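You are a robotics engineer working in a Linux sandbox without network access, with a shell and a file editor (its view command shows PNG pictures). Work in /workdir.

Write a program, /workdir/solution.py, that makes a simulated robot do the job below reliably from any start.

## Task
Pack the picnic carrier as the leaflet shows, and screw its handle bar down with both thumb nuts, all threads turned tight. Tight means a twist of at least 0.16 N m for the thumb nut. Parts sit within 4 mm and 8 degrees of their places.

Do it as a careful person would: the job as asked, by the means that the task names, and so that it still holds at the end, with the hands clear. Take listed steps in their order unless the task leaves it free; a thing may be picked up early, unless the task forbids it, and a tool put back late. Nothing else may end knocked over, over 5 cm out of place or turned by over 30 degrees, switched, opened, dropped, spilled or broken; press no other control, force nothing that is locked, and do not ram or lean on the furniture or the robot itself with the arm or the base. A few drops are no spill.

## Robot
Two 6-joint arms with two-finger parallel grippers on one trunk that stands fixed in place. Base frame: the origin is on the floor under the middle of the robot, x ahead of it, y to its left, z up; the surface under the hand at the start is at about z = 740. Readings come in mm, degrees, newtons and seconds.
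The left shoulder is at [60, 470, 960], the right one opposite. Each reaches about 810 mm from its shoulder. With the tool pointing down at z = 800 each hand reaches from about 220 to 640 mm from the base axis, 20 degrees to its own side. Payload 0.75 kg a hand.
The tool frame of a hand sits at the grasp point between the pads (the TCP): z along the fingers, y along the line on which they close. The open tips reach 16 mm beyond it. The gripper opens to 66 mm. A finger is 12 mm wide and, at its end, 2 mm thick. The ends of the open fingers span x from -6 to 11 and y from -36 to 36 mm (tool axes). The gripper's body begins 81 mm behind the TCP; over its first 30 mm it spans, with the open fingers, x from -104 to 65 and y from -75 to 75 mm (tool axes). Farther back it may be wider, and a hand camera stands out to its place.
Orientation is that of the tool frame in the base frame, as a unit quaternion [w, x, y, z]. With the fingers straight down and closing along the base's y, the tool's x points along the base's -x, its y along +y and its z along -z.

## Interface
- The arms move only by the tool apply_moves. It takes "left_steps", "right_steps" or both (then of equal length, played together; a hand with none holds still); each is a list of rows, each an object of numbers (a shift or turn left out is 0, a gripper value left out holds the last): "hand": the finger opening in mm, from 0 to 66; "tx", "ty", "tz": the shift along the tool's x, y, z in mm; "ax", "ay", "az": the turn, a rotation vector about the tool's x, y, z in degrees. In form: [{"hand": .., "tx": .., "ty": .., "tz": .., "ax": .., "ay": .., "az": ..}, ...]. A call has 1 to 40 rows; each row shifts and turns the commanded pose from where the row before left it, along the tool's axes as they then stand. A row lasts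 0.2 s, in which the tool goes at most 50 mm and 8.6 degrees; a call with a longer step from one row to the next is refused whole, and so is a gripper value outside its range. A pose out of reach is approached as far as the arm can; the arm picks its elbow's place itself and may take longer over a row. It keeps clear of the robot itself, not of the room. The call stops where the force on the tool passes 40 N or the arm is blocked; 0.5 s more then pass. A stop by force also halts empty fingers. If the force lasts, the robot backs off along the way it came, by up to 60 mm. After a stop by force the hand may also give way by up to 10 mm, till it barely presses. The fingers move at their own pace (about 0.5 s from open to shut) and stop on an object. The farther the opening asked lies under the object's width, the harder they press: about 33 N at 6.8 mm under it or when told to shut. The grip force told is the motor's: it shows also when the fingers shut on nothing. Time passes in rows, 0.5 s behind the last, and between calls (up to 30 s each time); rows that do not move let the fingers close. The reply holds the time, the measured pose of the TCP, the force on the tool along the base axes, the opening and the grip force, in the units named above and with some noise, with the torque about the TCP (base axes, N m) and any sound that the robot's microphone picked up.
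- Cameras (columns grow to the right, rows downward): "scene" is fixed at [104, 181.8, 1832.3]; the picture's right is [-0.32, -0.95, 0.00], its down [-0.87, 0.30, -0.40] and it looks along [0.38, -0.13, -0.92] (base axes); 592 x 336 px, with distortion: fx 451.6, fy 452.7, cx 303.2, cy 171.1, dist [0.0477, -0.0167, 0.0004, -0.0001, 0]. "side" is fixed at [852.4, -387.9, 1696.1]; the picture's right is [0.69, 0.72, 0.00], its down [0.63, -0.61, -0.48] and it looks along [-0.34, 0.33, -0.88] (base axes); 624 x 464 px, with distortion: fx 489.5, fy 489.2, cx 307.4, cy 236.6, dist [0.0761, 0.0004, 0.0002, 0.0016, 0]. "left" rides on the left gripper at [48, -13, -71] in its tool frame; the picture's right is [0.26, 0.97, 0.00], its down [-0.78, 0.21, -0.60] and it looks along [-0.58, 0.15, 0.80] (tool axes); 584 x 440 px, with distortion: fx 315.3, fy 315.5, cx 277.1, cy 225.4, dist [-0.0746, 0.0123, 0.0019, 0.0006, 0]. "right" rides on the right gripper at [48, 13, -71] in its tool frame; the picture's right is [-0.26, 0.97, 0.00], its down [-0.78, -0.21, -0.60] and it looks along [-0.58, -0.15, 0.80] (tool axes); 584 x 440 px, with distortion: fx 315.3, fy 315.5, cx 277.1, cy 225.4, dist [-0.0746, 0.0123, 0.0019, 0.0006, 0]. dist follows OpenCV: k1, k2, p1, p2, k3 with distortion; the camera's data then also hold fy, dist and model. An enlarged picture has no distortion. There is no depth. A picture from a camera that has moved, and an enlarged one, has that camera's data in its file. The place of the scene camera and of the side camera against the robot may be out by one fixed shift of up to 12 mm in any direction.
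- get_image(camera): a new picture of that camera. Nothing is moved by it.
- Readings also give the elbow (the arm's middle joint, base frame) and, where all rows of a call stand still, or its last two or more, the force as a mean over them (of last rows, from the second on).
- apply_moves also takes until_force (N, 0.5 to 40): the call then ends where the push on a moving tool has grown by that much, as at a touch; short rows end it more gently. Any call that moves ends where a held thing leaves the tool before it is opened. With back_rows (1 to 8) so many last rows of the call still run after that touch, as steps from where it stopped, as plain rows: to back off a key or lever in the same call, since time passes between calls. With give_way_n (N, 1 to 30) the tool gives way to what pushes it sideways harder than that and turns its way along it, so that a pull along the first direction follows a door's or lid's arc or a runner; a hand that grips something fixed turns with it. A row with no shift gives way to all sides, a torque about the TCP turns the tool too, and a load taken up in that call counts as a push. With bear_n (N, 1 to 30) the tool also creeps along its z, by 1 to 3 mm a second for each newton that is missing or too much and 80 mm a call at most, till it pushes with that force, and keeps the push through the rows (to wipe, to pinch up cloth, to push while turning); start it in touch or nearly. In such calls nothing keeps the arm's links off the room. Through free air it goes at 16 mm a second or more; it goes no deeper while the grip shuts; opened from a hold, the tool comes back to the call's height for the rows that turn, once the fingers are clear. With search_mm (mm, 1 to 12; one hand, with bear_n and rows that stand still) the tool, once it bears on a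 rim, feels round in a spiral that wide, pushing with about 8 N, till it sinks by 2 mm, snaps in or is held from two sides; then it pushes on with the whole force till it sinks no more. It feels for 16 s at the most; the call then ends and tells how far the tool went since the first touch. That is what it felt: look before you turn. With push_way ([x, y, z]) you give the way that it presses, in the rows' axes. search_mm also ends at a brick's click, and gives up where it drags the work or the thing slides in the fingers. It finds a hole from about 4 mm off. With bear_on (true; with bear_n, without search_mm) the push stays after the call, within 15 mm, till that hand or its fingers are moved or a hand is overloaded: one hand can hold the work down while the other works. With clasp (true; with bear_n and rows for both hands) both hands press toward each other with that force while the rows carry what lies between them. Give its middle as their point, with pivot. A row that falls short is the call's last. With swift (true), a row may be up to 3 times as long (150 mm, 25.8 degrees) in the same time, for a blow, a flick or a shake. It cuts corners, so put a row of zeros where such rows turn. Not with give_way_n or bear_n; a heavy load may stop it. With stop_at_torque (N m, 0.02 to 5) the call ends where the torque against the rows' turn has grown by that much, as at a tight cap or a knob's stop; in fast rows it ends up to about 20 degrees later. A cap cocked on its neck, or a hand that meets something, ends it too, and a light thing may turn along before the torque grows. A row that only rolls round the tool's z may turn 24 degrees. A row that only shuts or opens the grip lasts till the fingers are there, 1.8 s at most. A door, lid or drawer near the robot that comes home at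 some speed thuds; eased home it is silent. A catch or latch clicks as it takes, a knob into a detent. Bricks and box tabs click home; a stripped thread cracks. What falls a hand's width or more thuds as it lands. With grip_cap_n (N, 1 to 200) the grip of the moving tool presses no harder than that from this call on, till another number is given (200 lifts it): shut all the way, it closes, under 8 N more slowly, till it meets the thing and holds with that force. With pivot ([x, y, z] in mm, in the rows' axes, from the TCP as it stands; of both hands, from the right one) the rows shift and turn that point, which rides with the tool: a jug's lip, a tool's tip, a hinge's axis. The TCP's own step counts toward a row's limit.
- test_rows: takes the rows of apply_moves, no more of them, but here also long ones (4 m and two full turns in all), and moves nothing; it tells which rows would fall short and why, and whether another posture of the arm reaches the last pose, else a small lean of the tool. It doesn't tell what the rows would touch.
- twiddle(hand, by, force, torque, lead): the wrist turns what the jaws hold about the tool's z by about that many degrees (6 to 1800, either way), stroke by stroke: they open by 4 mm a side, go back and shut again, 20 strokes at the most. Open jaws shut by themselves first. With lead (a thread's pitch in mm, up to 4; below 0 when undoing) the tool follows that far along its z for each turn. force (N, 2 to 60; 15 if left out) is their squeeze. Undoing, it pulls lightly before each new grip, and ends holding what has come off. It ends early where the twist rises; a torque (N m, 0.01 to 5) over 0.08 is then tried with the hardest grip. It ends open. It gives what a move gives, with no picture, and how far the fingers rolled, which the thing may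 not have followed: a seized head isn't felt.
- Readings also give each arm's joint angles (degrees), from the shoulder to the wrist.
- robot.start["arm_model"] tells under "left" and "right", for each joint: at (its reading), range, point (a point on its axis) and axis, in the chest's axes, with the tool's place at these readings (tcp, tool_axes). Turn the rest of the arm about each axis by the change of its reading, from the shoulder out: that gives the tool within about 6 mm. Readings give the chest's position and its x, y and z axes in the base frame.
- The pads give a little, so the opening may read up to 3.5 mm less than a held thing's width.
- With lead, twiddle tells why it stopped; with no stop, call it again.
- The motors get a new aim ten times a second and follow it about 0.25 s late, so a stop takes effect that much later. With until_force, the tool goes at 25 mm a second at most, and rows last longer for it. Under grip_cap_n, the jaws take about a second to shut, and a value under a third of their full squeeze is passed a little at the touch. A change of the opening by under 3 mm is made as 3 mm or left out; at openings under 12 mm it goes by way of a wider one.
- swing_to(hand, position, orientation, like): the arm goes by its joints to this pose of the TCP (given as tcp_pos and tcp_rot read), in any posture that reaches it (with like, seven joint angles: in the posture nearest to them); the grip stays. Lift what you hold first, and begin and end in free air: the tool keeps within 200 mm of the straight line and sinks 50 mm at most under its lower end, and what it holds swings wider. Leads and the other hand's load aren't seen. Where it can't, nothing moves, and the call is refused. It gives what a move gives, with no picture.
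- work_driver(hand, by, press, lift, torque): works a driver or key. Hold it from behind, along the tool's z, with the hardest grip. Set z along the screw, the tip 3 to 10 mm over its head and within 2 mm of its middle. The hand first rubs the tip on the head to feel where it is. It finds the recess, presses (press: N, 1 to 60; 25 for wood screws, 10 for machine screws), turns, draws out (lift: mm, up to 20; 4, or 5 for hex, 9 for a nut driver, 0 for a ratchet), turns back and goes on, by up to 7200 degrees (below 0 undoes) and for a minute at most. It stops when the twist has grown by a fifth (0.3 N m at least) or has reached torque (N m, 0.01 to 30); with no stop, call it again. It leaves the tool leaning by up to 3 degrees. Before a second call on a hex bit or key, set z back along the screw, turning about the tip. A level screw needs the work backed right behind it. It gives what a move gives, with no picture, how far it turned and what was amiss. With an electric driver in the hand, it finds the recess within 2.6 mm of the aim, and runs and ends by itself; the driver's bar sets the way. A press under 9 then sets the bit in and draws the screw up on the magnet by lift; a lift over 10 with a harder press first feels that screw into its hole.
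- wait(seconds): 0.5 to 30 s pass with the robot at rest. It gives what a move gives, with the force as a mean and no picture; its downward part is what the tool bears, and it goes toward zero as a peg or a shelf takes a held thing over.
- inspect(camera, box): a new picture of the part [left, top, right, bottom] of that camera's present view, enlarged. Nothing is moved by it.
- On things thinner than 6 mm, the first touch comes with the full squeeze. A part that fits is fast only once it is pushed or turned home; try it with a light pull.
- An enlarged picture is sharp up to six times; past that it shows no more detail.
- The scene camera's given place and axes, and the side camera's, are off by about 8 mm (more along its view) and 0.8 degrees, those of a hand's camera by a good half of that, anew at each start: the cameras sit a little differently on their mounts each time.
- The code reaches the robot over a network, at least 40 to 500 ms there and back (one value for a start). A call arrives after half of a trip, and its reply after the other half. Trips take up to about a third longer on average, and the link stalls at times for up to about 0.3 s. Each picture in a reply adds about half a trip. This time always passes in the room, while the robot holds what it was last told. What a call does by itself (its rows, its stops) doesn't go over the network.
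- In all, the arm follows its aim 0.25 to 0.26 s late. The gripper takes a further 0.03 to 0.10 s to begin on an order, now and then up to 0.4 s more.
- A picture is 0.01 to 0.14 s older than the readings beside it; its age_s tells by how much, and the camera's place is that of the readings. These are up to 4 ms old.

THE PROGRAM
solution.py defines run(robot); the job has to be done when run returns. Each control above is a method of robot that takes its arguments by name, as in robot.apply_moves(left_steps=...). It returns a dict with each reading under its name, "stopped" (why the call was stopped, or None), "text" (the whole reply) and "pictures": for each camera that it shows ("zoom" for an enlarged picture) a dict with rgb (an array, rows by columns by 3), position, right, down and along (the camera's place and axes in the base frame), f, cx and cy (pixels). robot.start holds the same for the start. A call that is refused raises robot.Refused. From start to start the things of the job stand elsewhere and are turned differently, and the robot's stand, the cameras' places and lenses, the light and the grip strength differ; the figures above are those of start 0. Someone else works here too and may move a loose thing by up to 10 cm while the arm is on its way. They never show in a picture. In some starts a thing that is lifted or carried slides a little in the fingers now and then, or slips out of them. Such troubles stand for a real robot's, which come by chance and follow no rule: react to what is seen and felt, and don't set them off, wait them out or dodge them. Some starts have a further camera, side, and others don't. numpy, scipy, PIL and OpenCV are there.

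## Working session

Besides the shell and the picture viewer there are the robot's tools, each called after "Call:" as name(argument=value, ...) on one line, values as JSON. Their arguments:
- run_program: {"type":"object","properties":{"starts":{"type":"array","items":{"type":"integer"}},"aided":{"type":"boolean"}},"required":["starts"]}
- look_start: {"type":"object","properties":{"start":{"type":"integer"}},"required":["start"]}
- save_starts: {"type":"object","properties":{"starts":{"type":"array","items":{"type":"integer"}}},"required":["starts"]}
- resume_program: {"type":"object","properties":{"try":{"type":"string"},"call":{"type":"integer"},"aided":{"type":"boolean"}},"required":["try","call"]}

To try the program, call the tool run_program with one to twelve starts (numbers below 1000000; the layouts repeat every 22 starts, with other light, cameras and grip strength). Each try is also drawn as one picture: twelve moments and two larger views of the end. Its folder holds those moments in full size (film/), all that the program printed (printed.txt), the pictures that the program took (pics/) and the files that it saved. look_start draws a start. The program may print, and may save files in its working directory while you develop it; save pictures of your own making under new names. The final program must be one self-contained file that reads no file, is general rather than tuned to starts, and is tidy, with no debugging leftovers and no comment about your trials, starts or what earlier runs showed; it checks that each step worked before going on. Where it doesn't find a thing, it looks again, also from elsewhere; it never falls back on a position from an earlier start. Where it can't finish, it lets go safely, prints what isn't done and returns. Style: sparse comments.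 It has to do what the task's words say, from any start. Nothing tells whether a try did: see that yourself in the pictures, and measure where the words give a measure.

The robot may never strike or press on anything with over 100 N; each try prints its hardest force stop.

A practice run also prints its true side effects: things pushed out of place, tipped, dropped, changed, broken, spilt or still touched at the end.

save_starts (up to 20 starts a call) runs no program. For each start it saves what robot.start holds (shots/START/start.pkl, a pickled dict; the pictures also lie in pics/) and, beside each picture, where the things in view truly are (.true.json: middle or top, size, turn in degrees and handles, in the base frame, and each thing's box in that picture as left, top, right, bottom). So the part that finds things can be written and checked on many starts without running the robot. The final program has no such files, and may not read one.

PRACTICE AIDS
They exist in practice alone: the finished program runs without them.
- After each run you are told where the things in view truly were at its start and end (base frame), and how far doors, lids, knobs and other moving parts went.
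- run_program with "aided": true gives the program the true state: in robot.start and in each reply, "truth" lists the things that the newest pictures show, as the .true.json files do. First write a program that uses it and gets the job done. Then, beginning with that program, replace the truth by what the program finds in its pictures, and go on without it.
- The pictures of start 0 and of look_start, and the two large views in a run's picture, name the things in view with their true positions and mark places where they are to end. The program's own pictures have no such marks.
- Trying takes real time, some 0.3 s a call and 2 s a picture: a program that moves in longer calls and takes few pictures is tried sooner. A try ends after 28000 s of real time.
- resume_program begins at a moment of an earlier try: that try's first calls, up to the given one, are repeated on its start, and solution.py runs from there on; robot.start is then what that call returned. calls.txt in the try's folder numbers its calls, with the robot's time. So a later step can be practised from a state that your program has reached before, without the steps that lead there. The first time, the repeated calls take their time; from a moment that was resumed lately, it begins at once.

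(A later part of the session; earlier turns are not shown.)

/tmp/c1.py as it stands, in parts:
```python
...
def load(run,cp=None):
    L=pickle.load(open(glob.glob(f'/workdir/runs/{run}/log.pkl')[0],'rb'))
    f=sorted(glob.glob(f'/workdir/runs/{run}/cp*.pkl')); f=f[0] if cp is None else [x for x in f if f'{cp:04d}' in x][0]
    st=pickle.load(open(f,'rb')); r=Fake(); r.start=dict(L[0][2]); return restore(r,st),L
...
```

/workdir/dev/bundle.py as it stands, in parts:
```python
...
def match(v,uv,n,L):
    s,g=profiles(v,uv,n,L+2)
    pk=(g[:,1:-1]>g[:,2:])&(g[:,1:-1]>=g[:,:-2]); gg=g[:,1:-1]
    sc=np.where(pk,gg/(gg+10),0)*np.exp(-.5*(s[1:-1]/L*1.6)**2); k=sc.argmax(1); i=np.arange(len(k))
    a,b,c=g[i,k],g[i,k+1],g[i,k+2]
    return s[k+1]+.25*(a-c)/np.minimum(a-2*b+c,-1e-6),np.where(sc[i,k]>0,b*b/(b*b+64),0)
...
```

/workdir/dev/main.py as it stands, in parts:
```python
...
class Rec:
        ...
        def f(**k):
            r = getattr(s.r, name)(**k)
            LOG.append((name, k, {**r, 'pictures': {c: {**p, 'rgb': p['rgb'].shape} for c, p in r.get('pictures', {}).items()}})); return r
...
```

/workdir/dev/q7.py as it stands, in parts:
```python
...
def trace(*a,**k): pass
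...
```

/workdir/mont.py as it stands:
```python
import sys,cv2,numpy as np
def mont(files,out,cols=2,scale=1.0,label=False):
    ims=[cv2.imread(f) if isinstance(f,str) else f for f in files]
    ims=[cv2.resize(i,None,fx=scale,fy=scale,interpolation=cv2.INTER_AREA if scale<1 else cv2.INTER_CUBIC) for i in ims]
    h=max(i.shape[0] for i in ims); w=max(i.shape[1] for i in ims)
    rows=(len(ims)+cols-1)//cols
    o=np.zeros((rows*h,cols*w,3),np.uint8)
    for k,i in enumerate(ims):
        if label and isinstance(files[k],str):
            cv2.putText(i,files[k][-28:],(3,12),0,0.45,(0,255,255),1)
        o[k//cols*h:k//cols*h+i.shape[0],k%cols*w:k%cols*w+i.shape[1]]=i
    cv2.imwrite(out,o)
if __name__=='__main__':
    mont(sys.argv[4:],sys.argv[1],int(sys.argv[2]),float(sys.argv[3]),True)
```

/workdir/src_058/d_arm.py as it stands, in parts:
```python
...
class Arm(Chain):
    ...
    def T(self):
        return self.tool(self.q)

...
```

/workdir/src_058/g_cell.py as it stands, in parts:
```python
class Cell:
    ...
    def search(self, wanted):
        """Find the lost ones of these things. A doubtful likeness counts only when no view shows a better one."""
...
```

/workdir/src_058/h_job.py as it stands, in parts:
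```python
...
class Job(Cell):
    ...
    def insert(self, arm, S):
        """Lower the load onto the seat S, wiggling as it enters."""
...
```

View /tmp/m.png

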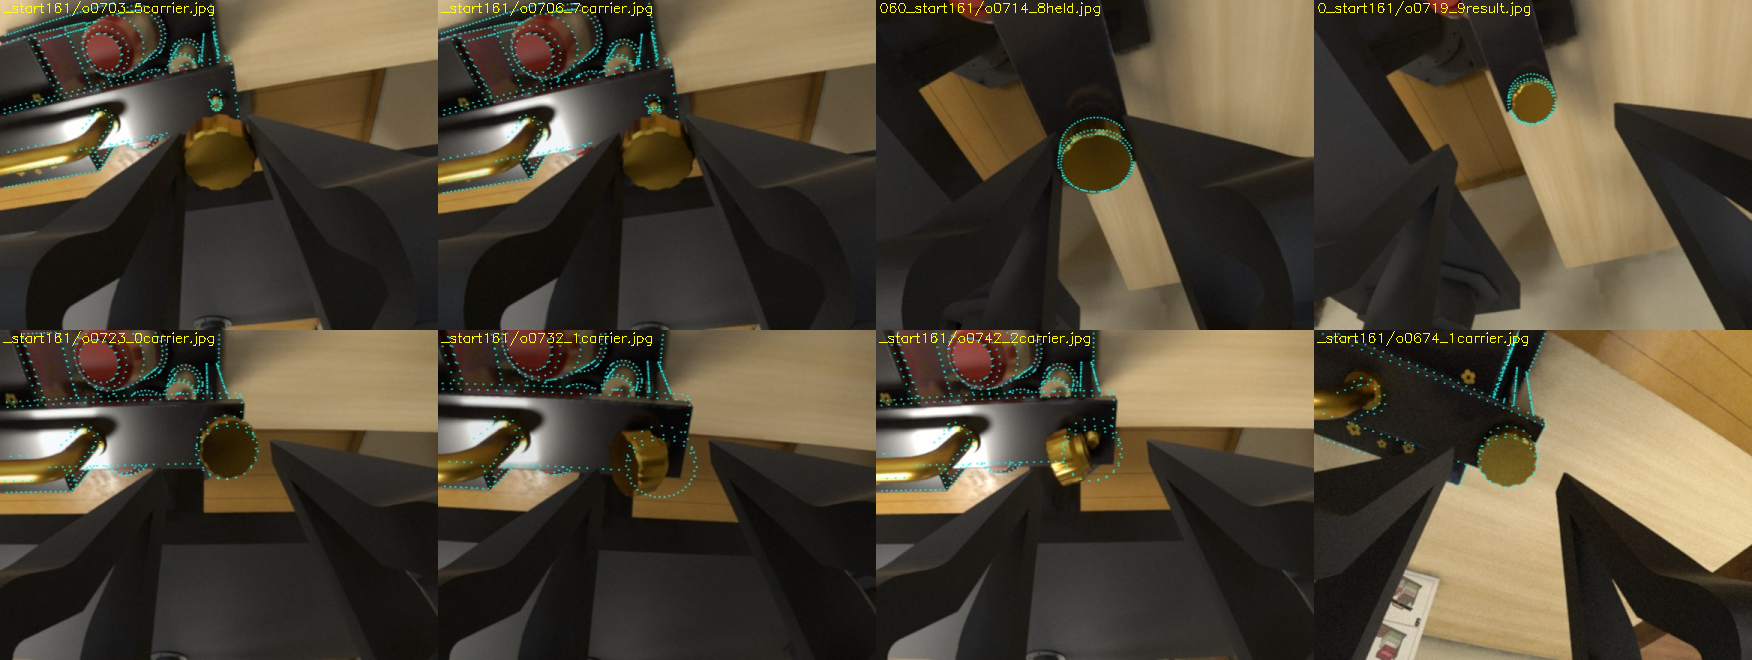

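```bash
cd /workdir && grep -n "FITS" -A6 src/b_parts.py | head -24; cat > /tmp/ns.py <<'E'
import pickle,glob,re,numpy as np
rows=[]
for r in sorted(glob.glob('/workdir/runs/04[3-9]*')+glob.glob('/workdir/runs/05*')+glob.glob('/workdir/runs/06*')):
    try: T=open(r+'/trace.txt').read().split('\n'); L=pickle.load(open(r+'/log.pkl','rb'))
    except FileNotFoundError: continue
    if 'truth' not in L[0][2] or L[0][2].get('time',1)>1: continue
    for i,l in enumerate(T):
        m=re.match(r'(\d+)   turned \[(.*)\] (.*)',l)
        if not m: continue
        n=int(m[1]); v=np.array(m[2].split(),float); p=re.match(r'\d+   pulled \[(.*)\]',T[i+1])
        def rel(n):
            tr=L[n][2]['truth']; f=[t for t in tr if t['name']=='carrier frame'][0]; a=np.radians(f['yaw'])
            best=None
            for t in tr:
                if t['name']=='thumb nut' and t['centre'][2]>934:
                    d=np.array(t['centre'])-f['centre']; x,y=d[0]*np.cos(a)+d[1]*np.sin(a),-d[0]*np.sin(a)+d[1]*np.cos(a); best=(round(np.hypot(abs(x)-119,y),1),t['centre'][2])
            return best,f['centre']
        res=next((re.search(r'\[(.*)\]',x)[1].split()[:3] for x in T[i:i+6] if 'RESULT nut' in x),None)
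        rows.append((v[2],r[14:],n,np.hypot(*v[:2]).round(1),m[3],p and p[1],rel(n-2)[0],rel(n)[0],res,p and (rel(n+1),rel(n)[1])))
rows.sort(key=lambda r:-r[0]); print(len(rows))
for r in rows[:22]: print(*r)
print('pulled'); 
for r in rows[22:]:
    if r[5]: print(*r)
print(np.percentile([r[0] for r in rows],[0,5,25,50,75,95]),np.percentile([r[3] for r in rows],[0,5,25,50,75,95,100]))
E
python3 /tmp/ns.py | sed 's/np.float64//g' | cut -c1-210
```

```text
179:FITS = {'tier': Fitting(4.2, 0, 6, (0.8, 1.2), 0.8), 'divider': Fitting(38, 0, 6, (0.5, 0.8), 0),
180-        'lid': Fitting(4, 0, 6, (0.8, 1.2), 0.8), 'shaker': Fitting(15.3, 7, 6, (1, 1.5), 0),
181-        'flask': Fitting(15.3, 0, 6, (0.8, 1.2), 0), 'cup': Fitting(19, 0, 12, (0, 0), 0),
182-        'bar': Fitting(19.6, 0, 10, (0, 2.5), 1.3), 'nut': Fitting(9.1, 4, 0, (0, 0), 0)}
183-SHALLOW = ('tier', 'lid')
184-RELEASE, REGRIP = 9, 5
134
10.44 060_start160 813 4.2 0.11 -2.22 -1.17  6.28 ((1.8), 943.0) ((4.2), 940.0) None ((((2.8), 946.0), [389.0, 19.0, 836.0]), [389.0, 19.0, 836.0])
10.36 043_start63 554 6.1 0.15 None ((1.5), 943.0) ((6.0), 940.0) None None
10.3 043_start73 791 4.4 0.14 None ((1.5), 942.0) ((4.5), 940.0) None None
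10.1 043_start76 564 3.9 0.14 None ((1.8), 941.0) ((3.7), 940.0) None None
9.9 043_start73 804 5.0 0.11 None ((0.1), 941.0) ((5.2), 940.0) None None
9.66 043_start73 817 3.9 0.11 None ((2.3), 940.0) ((4.5), 940.0) None None
9.3 052_start97 764 1.3 0.06  2.05 -1.74 13.78 ((0.0), 944.0) ((1.4), 940.0) None ((((4.2), 954.0), [384.0, -19.0, 836.0]), [384.0, -19.0, 836.0])
9.29 043_start73 625 2.3 0.17 None ((2.0), 943.0) ((1.3), 940.0) None None
9.26 043_start73 639 3.5 0.11 None ((3.2), 944.0) ((4.1), 940.0) None None
8.17 060_start163 987 1.6 0.11 -0.47 -1.02 10.23 ((2.2), 941.0) ((1.1), 939.0) None ((((1.2), 949.0), [386.0, -19.0, 836.0]), [386.0, -18.0, 836.0])
7.44 043_start70 978 0.7 0.12 None ((1.3), 941.0) ((0.3), 936.0) None None
7.23 052_start94 758 1.2 0.14 None ((2.7), 941.0) ((1.3), 936.0) ['-0.3', '-0.94', '5.84'] None
7.13 060_start161 714 2.8 0.12 None ((1.0), 942.0) ((2.2), 940.0) ['2.75', '2.88', '9.11'] None
6.97 059_start149 604 0.5 0.10 None ((1.4), 941.0) ((0.0), 936.0) ['-0.39', '0.66', '5.59'] None
6.76 052_start96 879 0.6 0.14 None ((0.9), 941.0) ((0.9), 936.0) ['-0.14', '-0.15', '6.9'] None
6.65 052_start99 807 0.6 0.11 None ((1.4), 943.0) ((0.9), 936.0) ['-0.27', '-0.56', '5.84'] None
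6.54 043_start71 704 1.0 0.12 None ((1.2), 940.0) ((1.9), 936.0) ['-0.94', '-0.15', '5.9'] None
6.54 057_start125 575 0.2 0.12 None ((0.1), 940.0) ((1.1), 936.0) ['-0.13', '-0.4', '6.35'] None
6.53 043_start63 568 0.5 0.17 None ((0.6), 940.0) ((1.3), 936.0) ['-0.49', '0.05', '6.49'] None
6.49 052_start90 672 1.3 0.08 None ((1.3), 943.0) ((0.8), 936.0) ['-0.05', '-0.81', '6.62'] None
6.49 057_start147 716 1.0 0.15 None ((1.1), 941.0) ((0.1), 936.0) ['-0.58', '-0.34', '6.56'] None
6.49 060_start159 810 0.2 0.14 None ((0.2), 942.0) ((0.8), 936.0) ['-0.13', '-0.14', '6.59'] None
pulled
[3.97   4.6455 5.1425 5.655  6.22   9.2935] [0.    0.2   0.4   0.6   0.9   3.045 6.1  ]
```

```bash
cd /workdir && R=runs/060_start156; awk '$1>=489 && $1<=530' $R/trace.txt | cut -c1-170 | uniq | head -24; python3 mont.py /tmp/m.png 4 0.72 $R/o0385_*near.jpg $R/o0402_*reg.jpg $(ls $R/o0489_*study.jpg | head -3) $(ls $R/o049*near.jpg $R/o05*near.jpg| head -1) $R/o0426_*search.jpg $R/o0415_*search.jpg;  python3 - <<'E'
import pickle,numpy as np
L=pickle.load(open('/workdir/runs/060_start156/log.pkl','rb'))
for n in (389,390,391,392,402,489,500):
    name,k,r=L[n]
    print(n,name,r.get('left_tcp_pos'),r.get('left_finger_gap'),[{k:v for k,v in t.items() if k not in('box','name')} for t in r.get('truth',[]) if t['name']=='tier lid'],r.get('stopped') or '')
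print(L[390][2]['text'][:300])
E
```

```text
489   study lid 0.29 [340.07 146.72 753.51] 0.19
489 searched
489 put right lid 0.19 0.09 0 0.00
492 spot lid 0.37 0.74 [-0.71 -0.19 -0.04  0.03  0.16 -0.05] 1.00
495   near lid 0.74 0.59 236 [ 0.24 -0.16  0.5  -0.08  0.05 -0.05]
499 took lid left tilt 0.00 gap 0.00 [ 0.42 -0.31  1.87 -0.09 -0.07  0.43] q [-49.  43.  88.  -2.  49. -27.]
499 AGAIN the lid is not in the fingers
500 put right lid 0.33 0.09 0 0.00
503 spot lid 0.36 0.71 [-0.08 -1.76 -0.09  0.02 -0.01  1.79] 0.96
506   near lid 0.71 0.58 222 [ 0.22 -0.23  0.52  0.04 -0.03  0.15]
510 took lid left tilt 0.00 gap 0.00 [-0.05  0.05  2.15  0.01 -0.04 -0.08] q [-49.  43.  88.  -1.  49. -59.]
510 AGAIN the lid is not in the fingers
511 put right lid 0.33 0.11 0 0.00
514 spot lid 0.35 0.70 [ 0.43  1.08  0.29  0.12  0.05 -0.68] 0.96
517   near lid 0.70 0.59 220 [-0.23  0.43  0.43  0.01 -0.04  0.04]
523 took lid left tilt 0.00 gap 0.00 [ 0.47  1.11  1.88 -0.22  0.11  0.14] q [-49.  43.  88.  -2.  49. -58.]
523 AGAIN the lid is not in the fingers
524 put right lid 0.45 0.10 0 0.00
527 spot lid 0.36 0.73 [ 0.43  3.2  -0.14  0.02  0.01  0.19] 1.00
389 apply_moves [340.6, 122.9, 770.5] 22.4 [{'centre': [341.0, 122.0, 754.0], 'size': [110.0, 110.0, 29.0], 'yaw': 149.0, 'tilt': 0, 'foot_top_z': [740.0, 769.0]}] 
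390 apply_moves [364.5, -20.7, 953.5] 0.0 [{'centre': [336.0, 139.0, 756.0], 'size': [110.0, 110.0, 29.0], 'yaw': -94.0, 'tilt': 172, 'foot_top_z': [733.0, 779.0]}] stopped in row 13 (left hand): the held thing left the tool; the commanded pose is now the measured one
391 swing_to [364.4, -20.6, 953.6] 0.0 [{'centre': [336.0, 142.0, 754.0], 'size': [110.0, 110.0, 29.0], 'yaw': -85.0, 'tilt': 180, 'foot_top_z': [740.0, 769.0]}] 
392 apply_moves [76.6, 223.7, 1132.9] 65.6 [{'centre': [336.0, 142.0, 754.0], 'size': [110.0, 110.0, 29.0], 'yaw': -85.0, 'tilt': 180, 'foot_top_z': [740.0, 769.0]}] 
402 inspect None None [{'centre': [336.0, 142.0, 754.0], 'size': [110.0, 110.0, 29.0], 'yaw': -85.0, 'tilt': 180, 'foot_top_z': [740.0, 769.0]}] 
489 inspect None None [{'centre': [336.0, 142.0, 754.0], 'size': [110.0, 110.0, 29.0], 'yaw': -85.0, 'tilt': 180, 'foot_top_z': [740.0, 769.0]}] 
500 swing_to [338.9, 139.7, 785.9] 0.0 [] 
time: 774.1
left_tcp_pos: [364.5, -20.7, 953.5]
left_tcp_rot: [0.12, 0.169, 0.978, -0.027]
left_ft_force: [-1.5, 4.3, -1.4]
left_wrist_torque: [-0.1, -0.03, -0.01]
left_finger_gap: 0.0
left_finger_force: 15.8
left_joint angles: [61.2, 40.1, 0.0, 50.6, -9.0, 78.3, 42.5]
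left_elbow: [174.9, 260.9, 115
```

View /tmp/m.png

```text
read_image /tmp/m.png failed: ret.returncode=1, ret.stderr=b'convert: the picture is 4944x1828 pixels; each side may be at most 4096\n'
```

```bash
cd /workdir && R=runs/060_start156; cat > /tmp/mo.py <<'E'
import sys,cv2
sys.path.insert(0,'/workdir')
from mont import mont
ims=[cv2.imread(f) for f in sys.argv[3:]]; w=int(sys.argv[2])
mont([cv2.resize(i,None,fx=min(w/i.shape[1],w*.76/i.shape[0]),fy=min(w/i.shape[1],w*.76/i.shape[0]),interpolation=cv2.INTER_AREA) for i in ims],'/tmp/m.png',int(sys.argv[1]))
E
python3 /tmp/mo.py 3 500 $R/o0385_*near.jpg $R/o0402_*reg.jpg $(ls $R/o0489_*study.jpg | head -3) $R/o0495*near.jpg; sed -n 60,183p src/b_parts.py | grep -n -i "lid\|tier\|def stances" -A2 | cut -c1-150 | head -70
```

```text
1:    return Shape(solids, [(0, 0), (range(1, 12), BASE), ((9, 11), POST_TOP)], 360)
2-
3-
--
5:    solids = [box(-131.15, 131.15, -17.8, 17.8, 0, 10.5), Lathe([(5.4, -40), (5.4, 40)], pose((0, 0, 43.3), turn(Y * 90)))]
6-    for side in (1, -1):
7:        solids += [ring(side * POST, 0, 3.6, 3.7, 10.5, 10.52),
8-                   Lathe([(0, 10.5), (7.8, 10.5), (7.8, 13.6), (5.4, 13.6), (5.4, 33)], pose((side * 50.15, 0, 0)))]
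9:    return Shape(solids, [((3, 5), 10.5)], 180)
10-
11-
--
24:        super().__init__(finger_shape(gap).solids[:2])
25-
26-    def edges(self, eye, step):
--
34:    'tier': Shape(walls(0, 54.93, 50.17, 4.6, 46) + [box(-50.17, 50.17, -50.17, 50.17, 4.6, 8.2)], period=90),
35-    'divider': Shape([box(-48.86, 48.86, -1.94, 1.94, 0, 31), box(-1.94, 1.94, -48.86, 48.86, 0, 31)], [((0, 1), 0)], 90),
36:    'lid': Shape([box(-54.9, 54.9, -54.9, 54.9, 4, 10), Lathe([(0, 10), (10.7, 10), (12.07, 26.7), (10.6, 29), (0, 29)])],
37-                 [(1, 10)], 90),
38-    'shaker': Shape([Lathe([(0, 0), (14.06, 0), (14.06, 69.7), (12.6, 71.5), (0, 71.5)]),
--
52:          'bar': [(111, 90)], 'tier': [(90, 0)], 'divider': [(90, 45)]}
53-
54-
--
59:def stances(kind):
60-    """The poses in which a thing may rest on the plane z = 0, upright first."""
61-    return [np.eye(4)] + [touching(kind, turn(Y * tilt) @ turn(Z * spun)) for tilt, spun in FALLEN.get(kind, ())]
--
102:    'lid': {'black': circle(24, 10, 6) + square(49, 10), 'red': circle(5, 29, 3)},
103-    'shaker': {'red': circle(1.5, 78, 3), 'straw': circle(8, 40, 4) + circle(9, 66, 4)},
104-    'flask': {'grey': circle(14, 30, 4) + circle(16, 68, 4), 'cork': circle(6, 113, 3)},
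--
109:    **{colour + ' tier': {colour: square(52.5, 46) + square(35, 8.2)} for colour in ('green', 'white', 'pink')},
110-}
111-
--
113:STEPS = [('green tier', [(SQUARE, 0, 14.7)]), ('divider', [(SQUARE, 0, 23.0)]), ('white tier', [(SQUARE, 0, 57.0)]),
114:         ('pink tier', [(SQUARE, 0, 99.1)]), ('lid', [(SQUARE, 0, 141.2)]), ('shaker', [(91, 0, 14.0)]),
115-         ('flask', [(47, 33.06, 14.0), (47, -33.06, 14.0)]), ('cup', [(47, 33.06, 110.0), (47, -33.06, 110.0)]),
116-         ('bar', [(0, 0, POST_TOP)]), ('nut', [(POST, 0, POST_TOP + 10.5), (-POST, 0, POST_TOP + 10.5)])]
--
120:FITS = {'tier': Fitting(4.2, 0, 6, (0.8, 1.2), 0.8), 'divider': Fitting(38, 0, 6, (0.5, 0.8), 0),
121:        'lid': Fitting(4, 0, 6, (0.8, 1.2), 0.8), 'shaker': Fitting(15.3, 7, 6, (1, 1.5), 0),
122-        'flask': Fitting(15.3, 0, 6, (0.8, 1.2), 0), 'cup': Fitting(19, 0, 12, (0, 0), 0),
123-        'bar': Fitting(19.6, 0, 10, (0, 2.5), 1.3), 'nut': Fitting(9.1, 4, 0, (0, 0), 0)}
124:SHALLOW = ('tier', 'lid')
```

View /tmp/m.png

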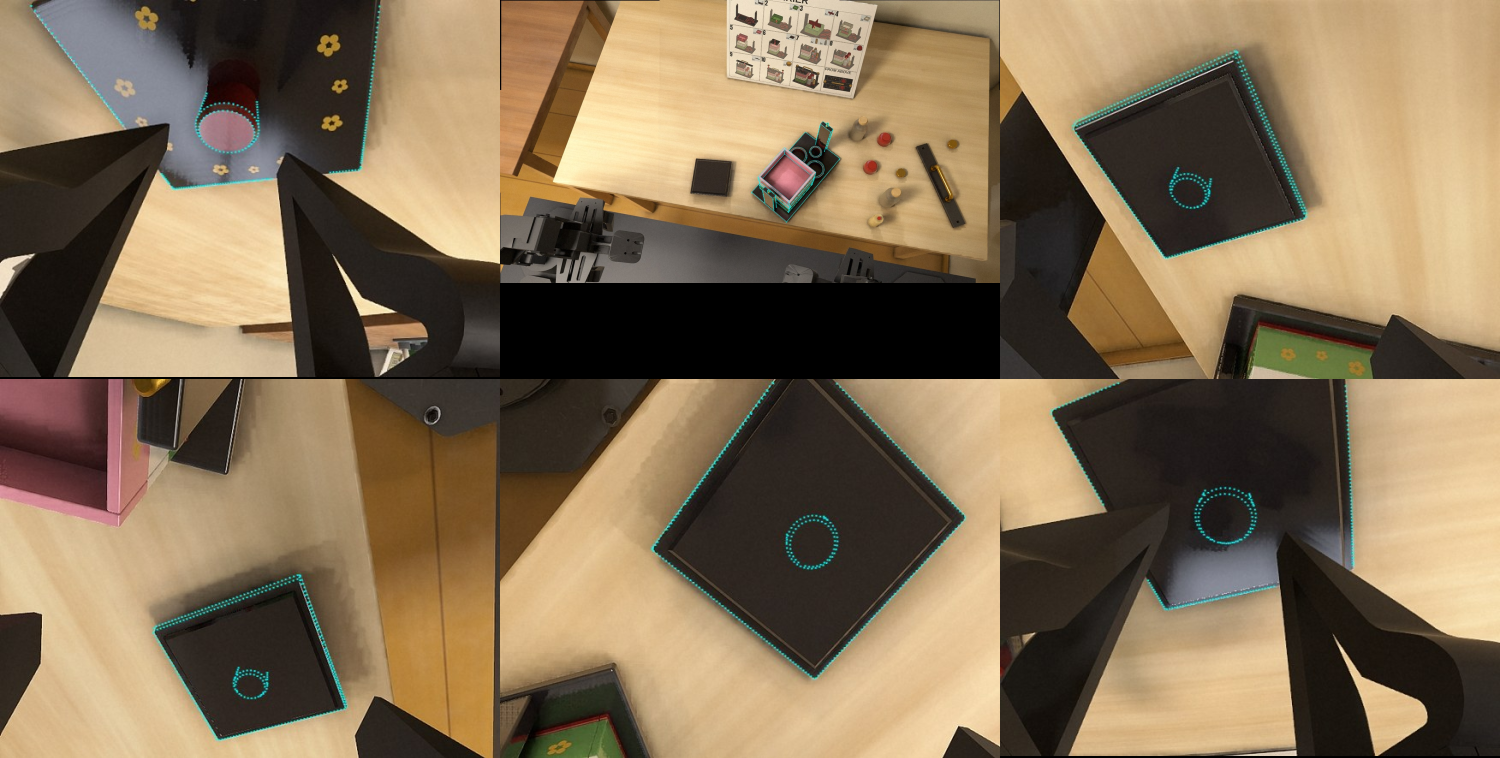

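```bash
cd /workdir && sed -n 108,135p src/b_parts.py; sed -n 152,170p src/b_parts.py; grep -v '#D$' src/c_wfinder.py; cat runs/0[45]*/trace.txt runs/06*/trace.txt | grep -o "AGAIN the .* slipped" | sort | uniq -c; ls -d runs/0[456]* | wc -l
```

```text
# How a part may lie when it has fallen over: its turn from upright, and its turn about its own axis.
FALLEN = {'flask': [(90, 0)], 'shaker': [(90, 0)], 'cup': [(97.2, 0), (180, 0)], 'nut': [(90, 0), (180, 0)],
          'bar': [(111, 90)], 'tier': [(90, 0)], 'divider': [(90, 45)]}


def touching(kind, R):
    return pose(-Z * (SHAPES[kind].corners @ R[2]).min(), R)


def stances(kind):
    """The poses in which a thing may rest on the plane z = 0, upright first."""
    return [np.eye(4)] + [touching(kind, turn(Y * tilt) @ turn(Z * spun)) for tilt, spun in FALLEN.get(kind, ())]


def resting(kind, T):
    """The pose at rest on the table that is nearest to T."""
    S = min(stances(kind), key=lambda S: abs(tilt_of(S) - tilt_of(T)))
    yaw = np.degrees(np.arctan2(T[1, 2], T[0, 2])) if abs(S[2, 2]) < 0.5 else yaw_of(T) * (S[2, 2] > 0)
    return level((*T[:2, 3], TABLE), yaw) @ S


def aground(kind, T):
    rest = resting(kind, T)
    return T[2, 3] < rest[2, 3] + 3 and norm(T[:3, 2] - rest[:3, 2]) < 0.09


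def circle(r, z, count, x=0.0, y=0.0):
    'grey': [((-0.43, 0, 0.02), (0.22, 0.07, 0.1)), ((-0.28, -0.11, 0.2), (0.28, 0.06, 0.09))],
    'cork': [((-0.12, 0.06, -0.12), (0.22, 0.05, 0.07))],
    'straw': [((-0.2, 0.03, -0.13), (0.28, 0.06, 0.09))], 'paper': [((0.15, -0.08, 0.17), (0.35, 0.08, 0.1))],
}

MARKS = {
    'frame': {'red': square(52.6, 18.2, SQUARE) + circle(25, 29.3, 4, 47, 33) + circle(25, 29.3, 4, 47, -33),
              'black': circle(30, BASE, 4, SQUARE) + [(x, y, BASE) for x in (-115, -50, 15, 105) for y in (-62, 62)]},
    'divider': {'red': circle(15, 31, 4) + circle(30, 31, 4) + circle(44, 31, 4)},
    'lid': {'black': circle(24, 10, 6) + square(49, 10), 'red': circle(5, 29, 3)},
    'shaker': {'red': circle(1.5, 78, 3), 'straw': circle(8, 40, 4) + circle(9, 66, 4)},
    'flask': {'grey': circle(14, 30, 4) + circle(16, 68, 4), 'cork': circle(6, 113, 3)},
    'cup': {'red': circle(7, 26, 3) + circle(15.5, 18, 6)},
    'bar': {'black': [(x, y, 10.5) for x in (-110, -75, 75, 110) for y in (-10, 10)], 'gold': [(x, 0, 47) for x in (-30, 0, 30)]},
    'nut': {'gold': circle(8, 13, 5)},
    'leaflet': {'paper': [(-97 + 153 * s, x, 265 * s) for s in (0.03, 0.3, 0.6, 0.85) for x in (-203, -105, 105, 203)]},
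    **{colour + ' tier': {colour: square(52.5, 46) + square(35, 8.2)} for colour in ('green', 'white', 'pink')},
}



def mosaic(wide, views):
    """Enlarged parts of a wide view as one view, exposed alike."""
    whole, f = copy.copy(views[0]), views[0].f[0]
    whole.middle = np.max([view.middle * f / view.f for view in views], 0)
    whole.size = (whole.middle + np.max([(view.size - view.middle) * f / view.f for view in views], 0)).astype(int) - 1
    whole.rgb = np.zeros((*whole.size[::-1], 3), np.float32)
    for view in views:
        k, uv = f / view.f[0], np.mgrid[0.1:0.9:20j, 0.1:0.9:20j].T * view.size
        rays = put(wide.T, 1e3 * np.dstack([(uv - view.middle) / view.f, np.ones((20, 20))]))
        gain = np.float32(np.median((wide.colours(wide.pixels(rays)) + 1) / (view.colours(uv) + 1), (0, 1)))
        cv2.warpAffine(view.rgb * gain, np.c_[k * np.eye(2), whole.middle - k * view.middle], tuple(whole.size), whole.rgb,
                       borderMode=cv2.BORDER_TRANSPARENT)
    return whole


def grid(low, high, step):
    """Points on the table."""
    return np.mgrid[low[0]:high[0]:step, low[1]:high[1]:step, TABLE:TABLE + 1].reshape(3, -1).T


def tones(rgb):
    L = np.log(rgb + 8)
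    return np.stack([L.mean(-1), L[..., 0] - L[..., 1], L[..., 2] - L[..., 1]], -1)


def sample(image, uv, outside):
    u, v = np.moveaxis(np.round(uv).astype(int), -1, 0)
    inside = (u >= 0) & (u < image.shape[1]) & (v >= 0) & (v < image.shape[0])
    return np.where(inside, image[v * inside, u * inside] / 255, outside)


class Finder:
    """Looks for things in a view by their colours and edges."""

    def __init__(self, view):
        self.view, self.maps = view, {}
        P = grid(*DESK, 10)
        P = P[view.inside(view.pixels(P))]
        u, v = view.pixels(P[view.unhidden(P, view.bodies)]).astype(int).T
        seen = tones(view.rgb[v, u])
        self.wood = np.median(np.vstack([WOOD] * 5 + [seen[(np.abs(seen - WOOD) < [0.7, 0.15, 0.2]).all(1)]]), 0)

    def likeness(self, colour, rgb):
        seen = tones(rgb) - np.float32(self.wood)
        return np.max([weight * np.exp(-0.25 * (((seen - middle) / spread) ** 2).sum(-1))
                       for weight, (middle, spread) in zip((1, 0.7, 0.7), np.float32(COLOURS[colour]))], 0)

    def paint(self, thing, T):
        """How well the colours agree with the thing standing at T."""
        agree = []
        for colour, P in thing.marks.items():
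            P = put(T, P)
            P = P[self.view.inside(self.view.pixels(P))]
            P = P[self.view.unhidden(P, self.view.bodies)]
            if len(P):
                agree.append(self.likeness(colour, self.view.colours(self.view.pixels(P)[None])[0]).mean())
        return np.mean(agree) if agree else 0.0

    def map(self, key, slack):
        """Where a colour, or an edge across one of six directions, shows within slack pixels."""
        if (key, slack) not in self.maps:
            rgb = cv2.GaussianBlur(self.view.rgb, None, 0.9)
            if key in COLOURS:
                merit = np.vstack([self.likeness(key, strip) for strip in np.array_split(rgb, 16)])
            else:
                c, s = np.cos(key * np.pi / 6), np.sin(key * np.pi / 6)
                across, along = (norm(cv2.filter2D(rgb, -1, np.array([[0, -y, 0], [-x, 0, x], [0, y, 0]]) / 2), axis=2)
                                 for x, y in ((c, s), (-s, c)))
                merit = np.maximum(across - along, 0)
                merit /= merit + 6
            merit = cv2.GaussianBlur(cv2.dilate(merit, np.ones((2 * slack + 1,) * 2)), None, 0.3 + slack / 2)
            self.maps[key, slack] = np.uint8(merit * 255 + 0.5)
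        return self.maps[key, slack]

    def candidates(self, thing, stance, low, high, yaws=None, ground=None):
        """Rough poses in this stance, each with its likeness, on the table or at the heights that ground tells."""
        if yaws is None and abs(stance[2, 2]) > 0.5:
            yaws = np.arange(0, thing.shape.period or 1, 6 if thing.shape.period == 90 else 4)
        view, radius = self.view, max(thing.radius, stance[0, 2] * thing.height / 2)
        step = np.clip(radius / 12, 2.5, 9)
        spots = grid(low, high, step)
        if ground:
            spots[:, 2] = ground(spots)
        spots = spots[view.inside(view.pixels(spots), -0.1 * view.size[0])]
        if not len(spots):
            return []
        slack = int(round(0.6 * step * view.f[0] / np.median(norm(spots - view.T[:3, 3], axis=1))))
        found = []
        for yaw in range(0, 360, 10) if yaws is None else yaws:
            T = level((0, 0, 0), yaw) @ stance
            paint = np.mean([sample(self.map(colour, slack), view.pixels(spots[:, None] + put(T, P)), 0.4).mean(1)
                             for colour, P in thing.marks.items()], 0)
            found.append(np.c_[spots, np.full(len(spots), yaw), paint][paint > 0.45])
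        found = np.vstack(found)
        found = found[found[:, 4] > 0.7 * found[:, 4].max(initial=0)]
        cells = np.unique(np.c_[found[:, :2] // 90, found[:, 3]], axis=0, return_inverse=True)[1].ravel()
        for cell in range(cells.max(initial=-1) + 1):
            rows = found[cells == cell]
            middle = rows[:, :3].mean(0)
            T = level(middle, rows[0, 3]) @ stance
            P, D, _ = thing.shape.edges(put(inv(T), view.T[:3, 3]), max(radius / 8, 4))
            keep = view.unhidden(put(T, P), [(thing.shape, T, -0.15)])
            n = view.across(T, P[keep], D[keep])[1]
            ways = np.round(np.arctan2(n[:, 1], n[:, 0]) * 6 / np.pi).astype(int) % 6
            uv = view.pixels(rows[:, None, :3] + put(T, P[keep]) - middle)
            edges = sum(sample(self.map(k, slack), uv[:, ways == k], 0.3).sum(1) for k in range(6))
            found[cells == cell, 4] *= edges / max(len(n), 1)
        best = []
        while len(found) and len(best) < 6:
            row = found[found[:, 4].argmax()]
            best.append((row[4], level(row[:3], row[3]) @ stance))
            found = found[(norm(found[:, :2] - row[:2], axis=1) > radius / 2) | (np.abs(wrap(found[:, 3] - row[3])) > 30)]
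        return best

    def rate(self, thing, fit, expected=False):
        """Give the fit its merit. Where the thing is expected, its edges count even in poor light."""
        bare = copy.copy(self.view)
        bare.bodies, bare.size = [], bare.size * 10
        fit.shown = fit.count / max(len(bare.outline(thing.shape, fit.T)[0]), 1)
        fit.merit = fit.score * max(self.paint(thing, fit.T), 0.5 * expected) * min(fit.shown / 0.6, 1)
        return fit

    def fits(self, thing, starts, doubt):
        fits = [self.rate(thing, Fit([(self.view, thing.shape)], T, doubt, None, WIDE)) for _, T in starts]
        return sorted(fits, key=lambda fit: -fit.merit)

    def find(self, thing, low, high, doubt, yaws=None, allowed=lambda T: True):
        """The best fit of the thing resting on the table, or None."""
        starts = [start for S in stances(thing.kind)[:3 if thing.shaken else 1]
                  for start in self.candidates(thing, S, low, high, yaws)]
        return next((fit for fit in self.fits(thing, starts, doubt) if fit.merit > 0.2 and allowed(fit.T)), None)

    def adrift(self, thing, low, high, ground):
        """Fits of the thing lying anyhow, on others or leaning on them, the best first."""
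        starts = []
        for S in stances(thing.kind):
            ways = range(0, 360, 60) if abs(S[2, 2]) > 0.5 else (90, 270)
            middle = pose(Z * thing.height / 2)
            S = shifted(S, -put(S, middle[:3, 3]) * [1, 1, 0])
            leans = [S] + [S @ middle @ pose(R=turn(22 * spin(2, float(way)) @ X)) @ inv(middle) for way in ways]
            starts += sorted((start for lean in leans for start in self.candidates(thing, lean, low, high, None, ground)),
                             key=lambda start: -start[0])[:16]
        return self.fits(thing, starts, ADRIFT)


def consensus(finders, thing, start):
    """The merit and the pose of a fit in several views at once. Each view is allowed its own small error."""
    T = Fit([(finder.view, thing.shape) for finder in finders], start, ADRIFT, None, WIDE).T
    fits = [finder.rate(thing, Fit([(finder.view, thing.shape)], T, np.full(6, 0.5), None, WIDE[4:])) for finder in finders]
    return sum(fit.merit for fit in fits) / max(sum(min(fit.shown / 0.6, 1) for fit in fits), 2), T


def jiggled(finders, thing, merit, T):
    """A middling consensus may have caught on the wrong edges. Try starts round it, and take a clearly good fit instead."""
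    best, middle, rng = (merit, T), pose(Z * thing.height / 2), np.random.default_rng(0)
    for k in range(80 if 0.1 < merit < 0.3 else 0):
        start = nudged(best[1] @ middle, rng.normal(0, [6, 6, 5, 7, 7, 4]) * (1 + k % 2)) @ inv(middle)
        best = max(best, consensus(finders, thing, start), key=lambda fit: fit[0])
        if best[0] > 0.4:
            break
    return best if best[0] > 0.3 else (merit, T)
      7 AGAIN the bar slipped
      6 AGAIN the cup slipped
     12 AGAIN the flask slipped
      8 AGAIN the frame slipped
      2 AGAIN the green tier slipped
      2 AGAIN the lid slipped
     11 AGAIN the nut slipped
      2 AGAIN the pink tier slipped
      1 AGAIN the shaker slipped
      3 AGAIN the white tier slipped
131
```

```bash
cd /workdir && grep -n "def yaw_of" -A4 src/a_geom.py; grep -n "def tilt_of" -A2 src/a_geom.py; awk '/def read|def call|def sync/{f=1} f' src/d_arm.py | grep -v '#D$' | head -150; grep -n "marks" src/*.py | cut -c1-120
```

```text
66:def yaw_of(T):
67-    return np.degrees(np.arctan2(T[1, 0] - T[0, 1], T[0, 0] + T[1, 1]))
68-
69-
70-def tilt_of(T):
70:def tilt_of(T):
71-    return np.degrees(np.arccos(np.clip(T[2, 2], -1, 1)))
72-
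    def call(self, control, **arguments):
        reply = control(**arguments)
        for arm in self.both:
            arm.note(reply)
        if self.load:
            self.load.T = self.T @ self.load.held
        return reply

    def tool(self, q):
        return self.base @ self.fk(q + self.zero)

    def joints(self, T):
        return self.ik(inv(self.base) @ T) - self.zero

    @property
    def q(self):
        return self.ik(self.read)

    @property
    def T(self):
        return self.tool(self.q)

    def look(self, box=None):
        """The camera's told place is the newest reading, once its lever and its fixed shift against the TCP's are taken off."""
        view = photograph(self.robot, self.side, box)
        place, R = view.told[:3, 3], view.told[:3, :3] @ self.told_eye[:3, :3].T
        self.levers = np.vstack([self.levers, np.c_[R, np.eye(3), place - self.read[:3, 3]]])
        apart = self.levers[-3:, :6] @ np.linalg.lstsq(self.levers[:, :6], self.levers[:, 6], rcond=None)[0]
        self.read = pose(place - apart, R)
        view.joints, view.gap = self.q, self.gap
        return self.hang(view)

    def hang(self, view):
        """Give a view of this hand's camera its pose, by the present calibration."""
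        view.tool = self.tool(view.joints)
        view.T, view.bodies = view.tool @ self.eye, [(finger_shape(view.gap), view.tool, 1.0)]
        return view

    def command(self, q):
        return self.fk(q - self.sag(q) + self.bias + self.lean * self.SLACK)

    def restate(self):
        """Set the robot's own aim, which no reading tells and which drifts from the sum of the rows. Only in free air."""
        x, y, z, w = Rotation.from_matrix(self.aim[:3, :3]).as_quat().tolist()
        try:
            return self.call(self.robot.swing_to, hand=self.side, position=self.aim[:3, 3].tolist(),
                             orientation=[w, x, y, z], like=list(self.angles))
        except self.robot.Refused:
            return None

    def sync(self):
        """Aim at where the arm stands."""
        self.lean = np.zeros(6)
        for _ in range(5):
            self.aim = self.command(np.clip(self.q, self.LOW, self.HIGH))
            if self.restate():
                return
            row = dict(zip(('tx', 'ty', 'tz'), (20 * self.read[2, :3]).tolist()))
            self.call(self.robot.apply_moves, **{self.side + '_steps': [row]})
        raise Trouble(f'the {self.side} arm is stuck')

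    def send(self, rows, gap=None, **options):
        """Run the rows. False if a torque limit stopped them; any other stop, or a lost load, is a mishap."""
        if gap is not None:
            rows[0]['hand'] = float(gap)
        self.parked = False
        for k in range(0, len(rows), 40):
            reply, load = self.call(self.robot.apply_moves, **{self.side + '_steps': rows[k:k + 40]}, **options), self.load
            if reply['stopped']:
                self.lean = np.zeros(6)
                self.aim = self.command(self.q)
            if load and self.gap < 0.45 * load.grip.width:
                self.load = None
                load.lose()
                raise Again(f'the {load.name} slipped from the hand')
            if reply['stopped'] and 'stop_at_torque' in options:
                return False
            if reply['stopped'] or 'out of reach' in reply['text']:
                raise Again(f'the {self.side} arm did not get where it was sent')
        return True

    def play(self, aims, gap=None, **options):
        rows = []
        for aim in aims:
            step = offset(aim, self.aim)
            parts, start = int(max(norm(step[:3]) / 48, norm(step[3:]) / 8.3)) + 1, self.aim
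            for k in range(1, parts + 1):
                D, self.aim = inv(self.aim) @ between(start, aim, k / parts), between(start, aim, k / parts)
                rows.append(dict(zip(('tx', 'ty', 'tz', 'ax', 'ay', 'az'), np.r_[D[:3, 3], turn_of(D[:3, :3])].tolist())))
        return self.send(rows, gap, **options)

    def roll(self, angle, step=23.0, **options):
        count = int(np.ceil(abs(angle) / step)) or 1
        self.aim, self.lean[5] = self.aim @ pose(R=turn(Z * angle)), np.sign(angle)
        return self.send([{'az': float(angle) / count} for _ in range(count)], **options)

    def follow(self, path, gap=None, learn=True, **options):
        """Run through joint positions, one a row."""
        aims, last = [], self.q
        path = np.clip(path, self.LOW - 3, self.HIGH + 3)
        for q in path:
            moving = np.abs(q - last) > 0.04
            self.lean, last = np.where(moving, np.sign(q - last), self.lean), np.where(moving, q, last)
            aims.append(self.command(q))
        self.play(aims, gap, **options)
        if learn:
            self.bias = np.clip(self.bias + 0.5 * np.clip(path[-1] - self.q, -0.7, 0.7), -0.8, 0.8)

    def line(self, T, speed=100.0, start=None):
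        """Joint positions along a straight line, with gentle ends."""
        start = self.T if start is None else start
        step = offset(T, start)
        n = int(np.ceil(7.5 * max(norm(step[:3]), 3 * norm(step[3:]), 0.01) / speed))
        s = np.arange(1, n + 1) / n
        return self.joints(np.array([nudged(start, step * k * k * (3 - 2 * k)) for k in s]))

    def move(self, T, speed=100.0, **options):
        self.follow(self.line(T, speed), **options)

    def settle(self, T, within=0.6, point=(0, 0, 0), tries=11):
        """Correct until a point of the tool is where the pose T would have it, asking less with each try."""
        for k in range(tries):
            miss, ease = put(T, point) - put(self.T, point), 1 + 0.2 * k
            if norm(miss * [1, 1, 0.5]) < within * ease and norm(offset(T, self.T)[3:]) < 0.6 * ease:
                break
            self.follow([self.joints(T)])

    def fingers(self, gap, **options):
        self.play([self.aim] * 2, gap, **options)
src/c_wfinder.py:53:        for colour, P in thing.marks.items():
src/c_wfinder.py:94:                             for colour, P in thing.marks.items()], 0)
src/f_plan.py:29:        self.marks = {colour: np.array(P, float) for colour, P in MARKS[name].items()}
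```

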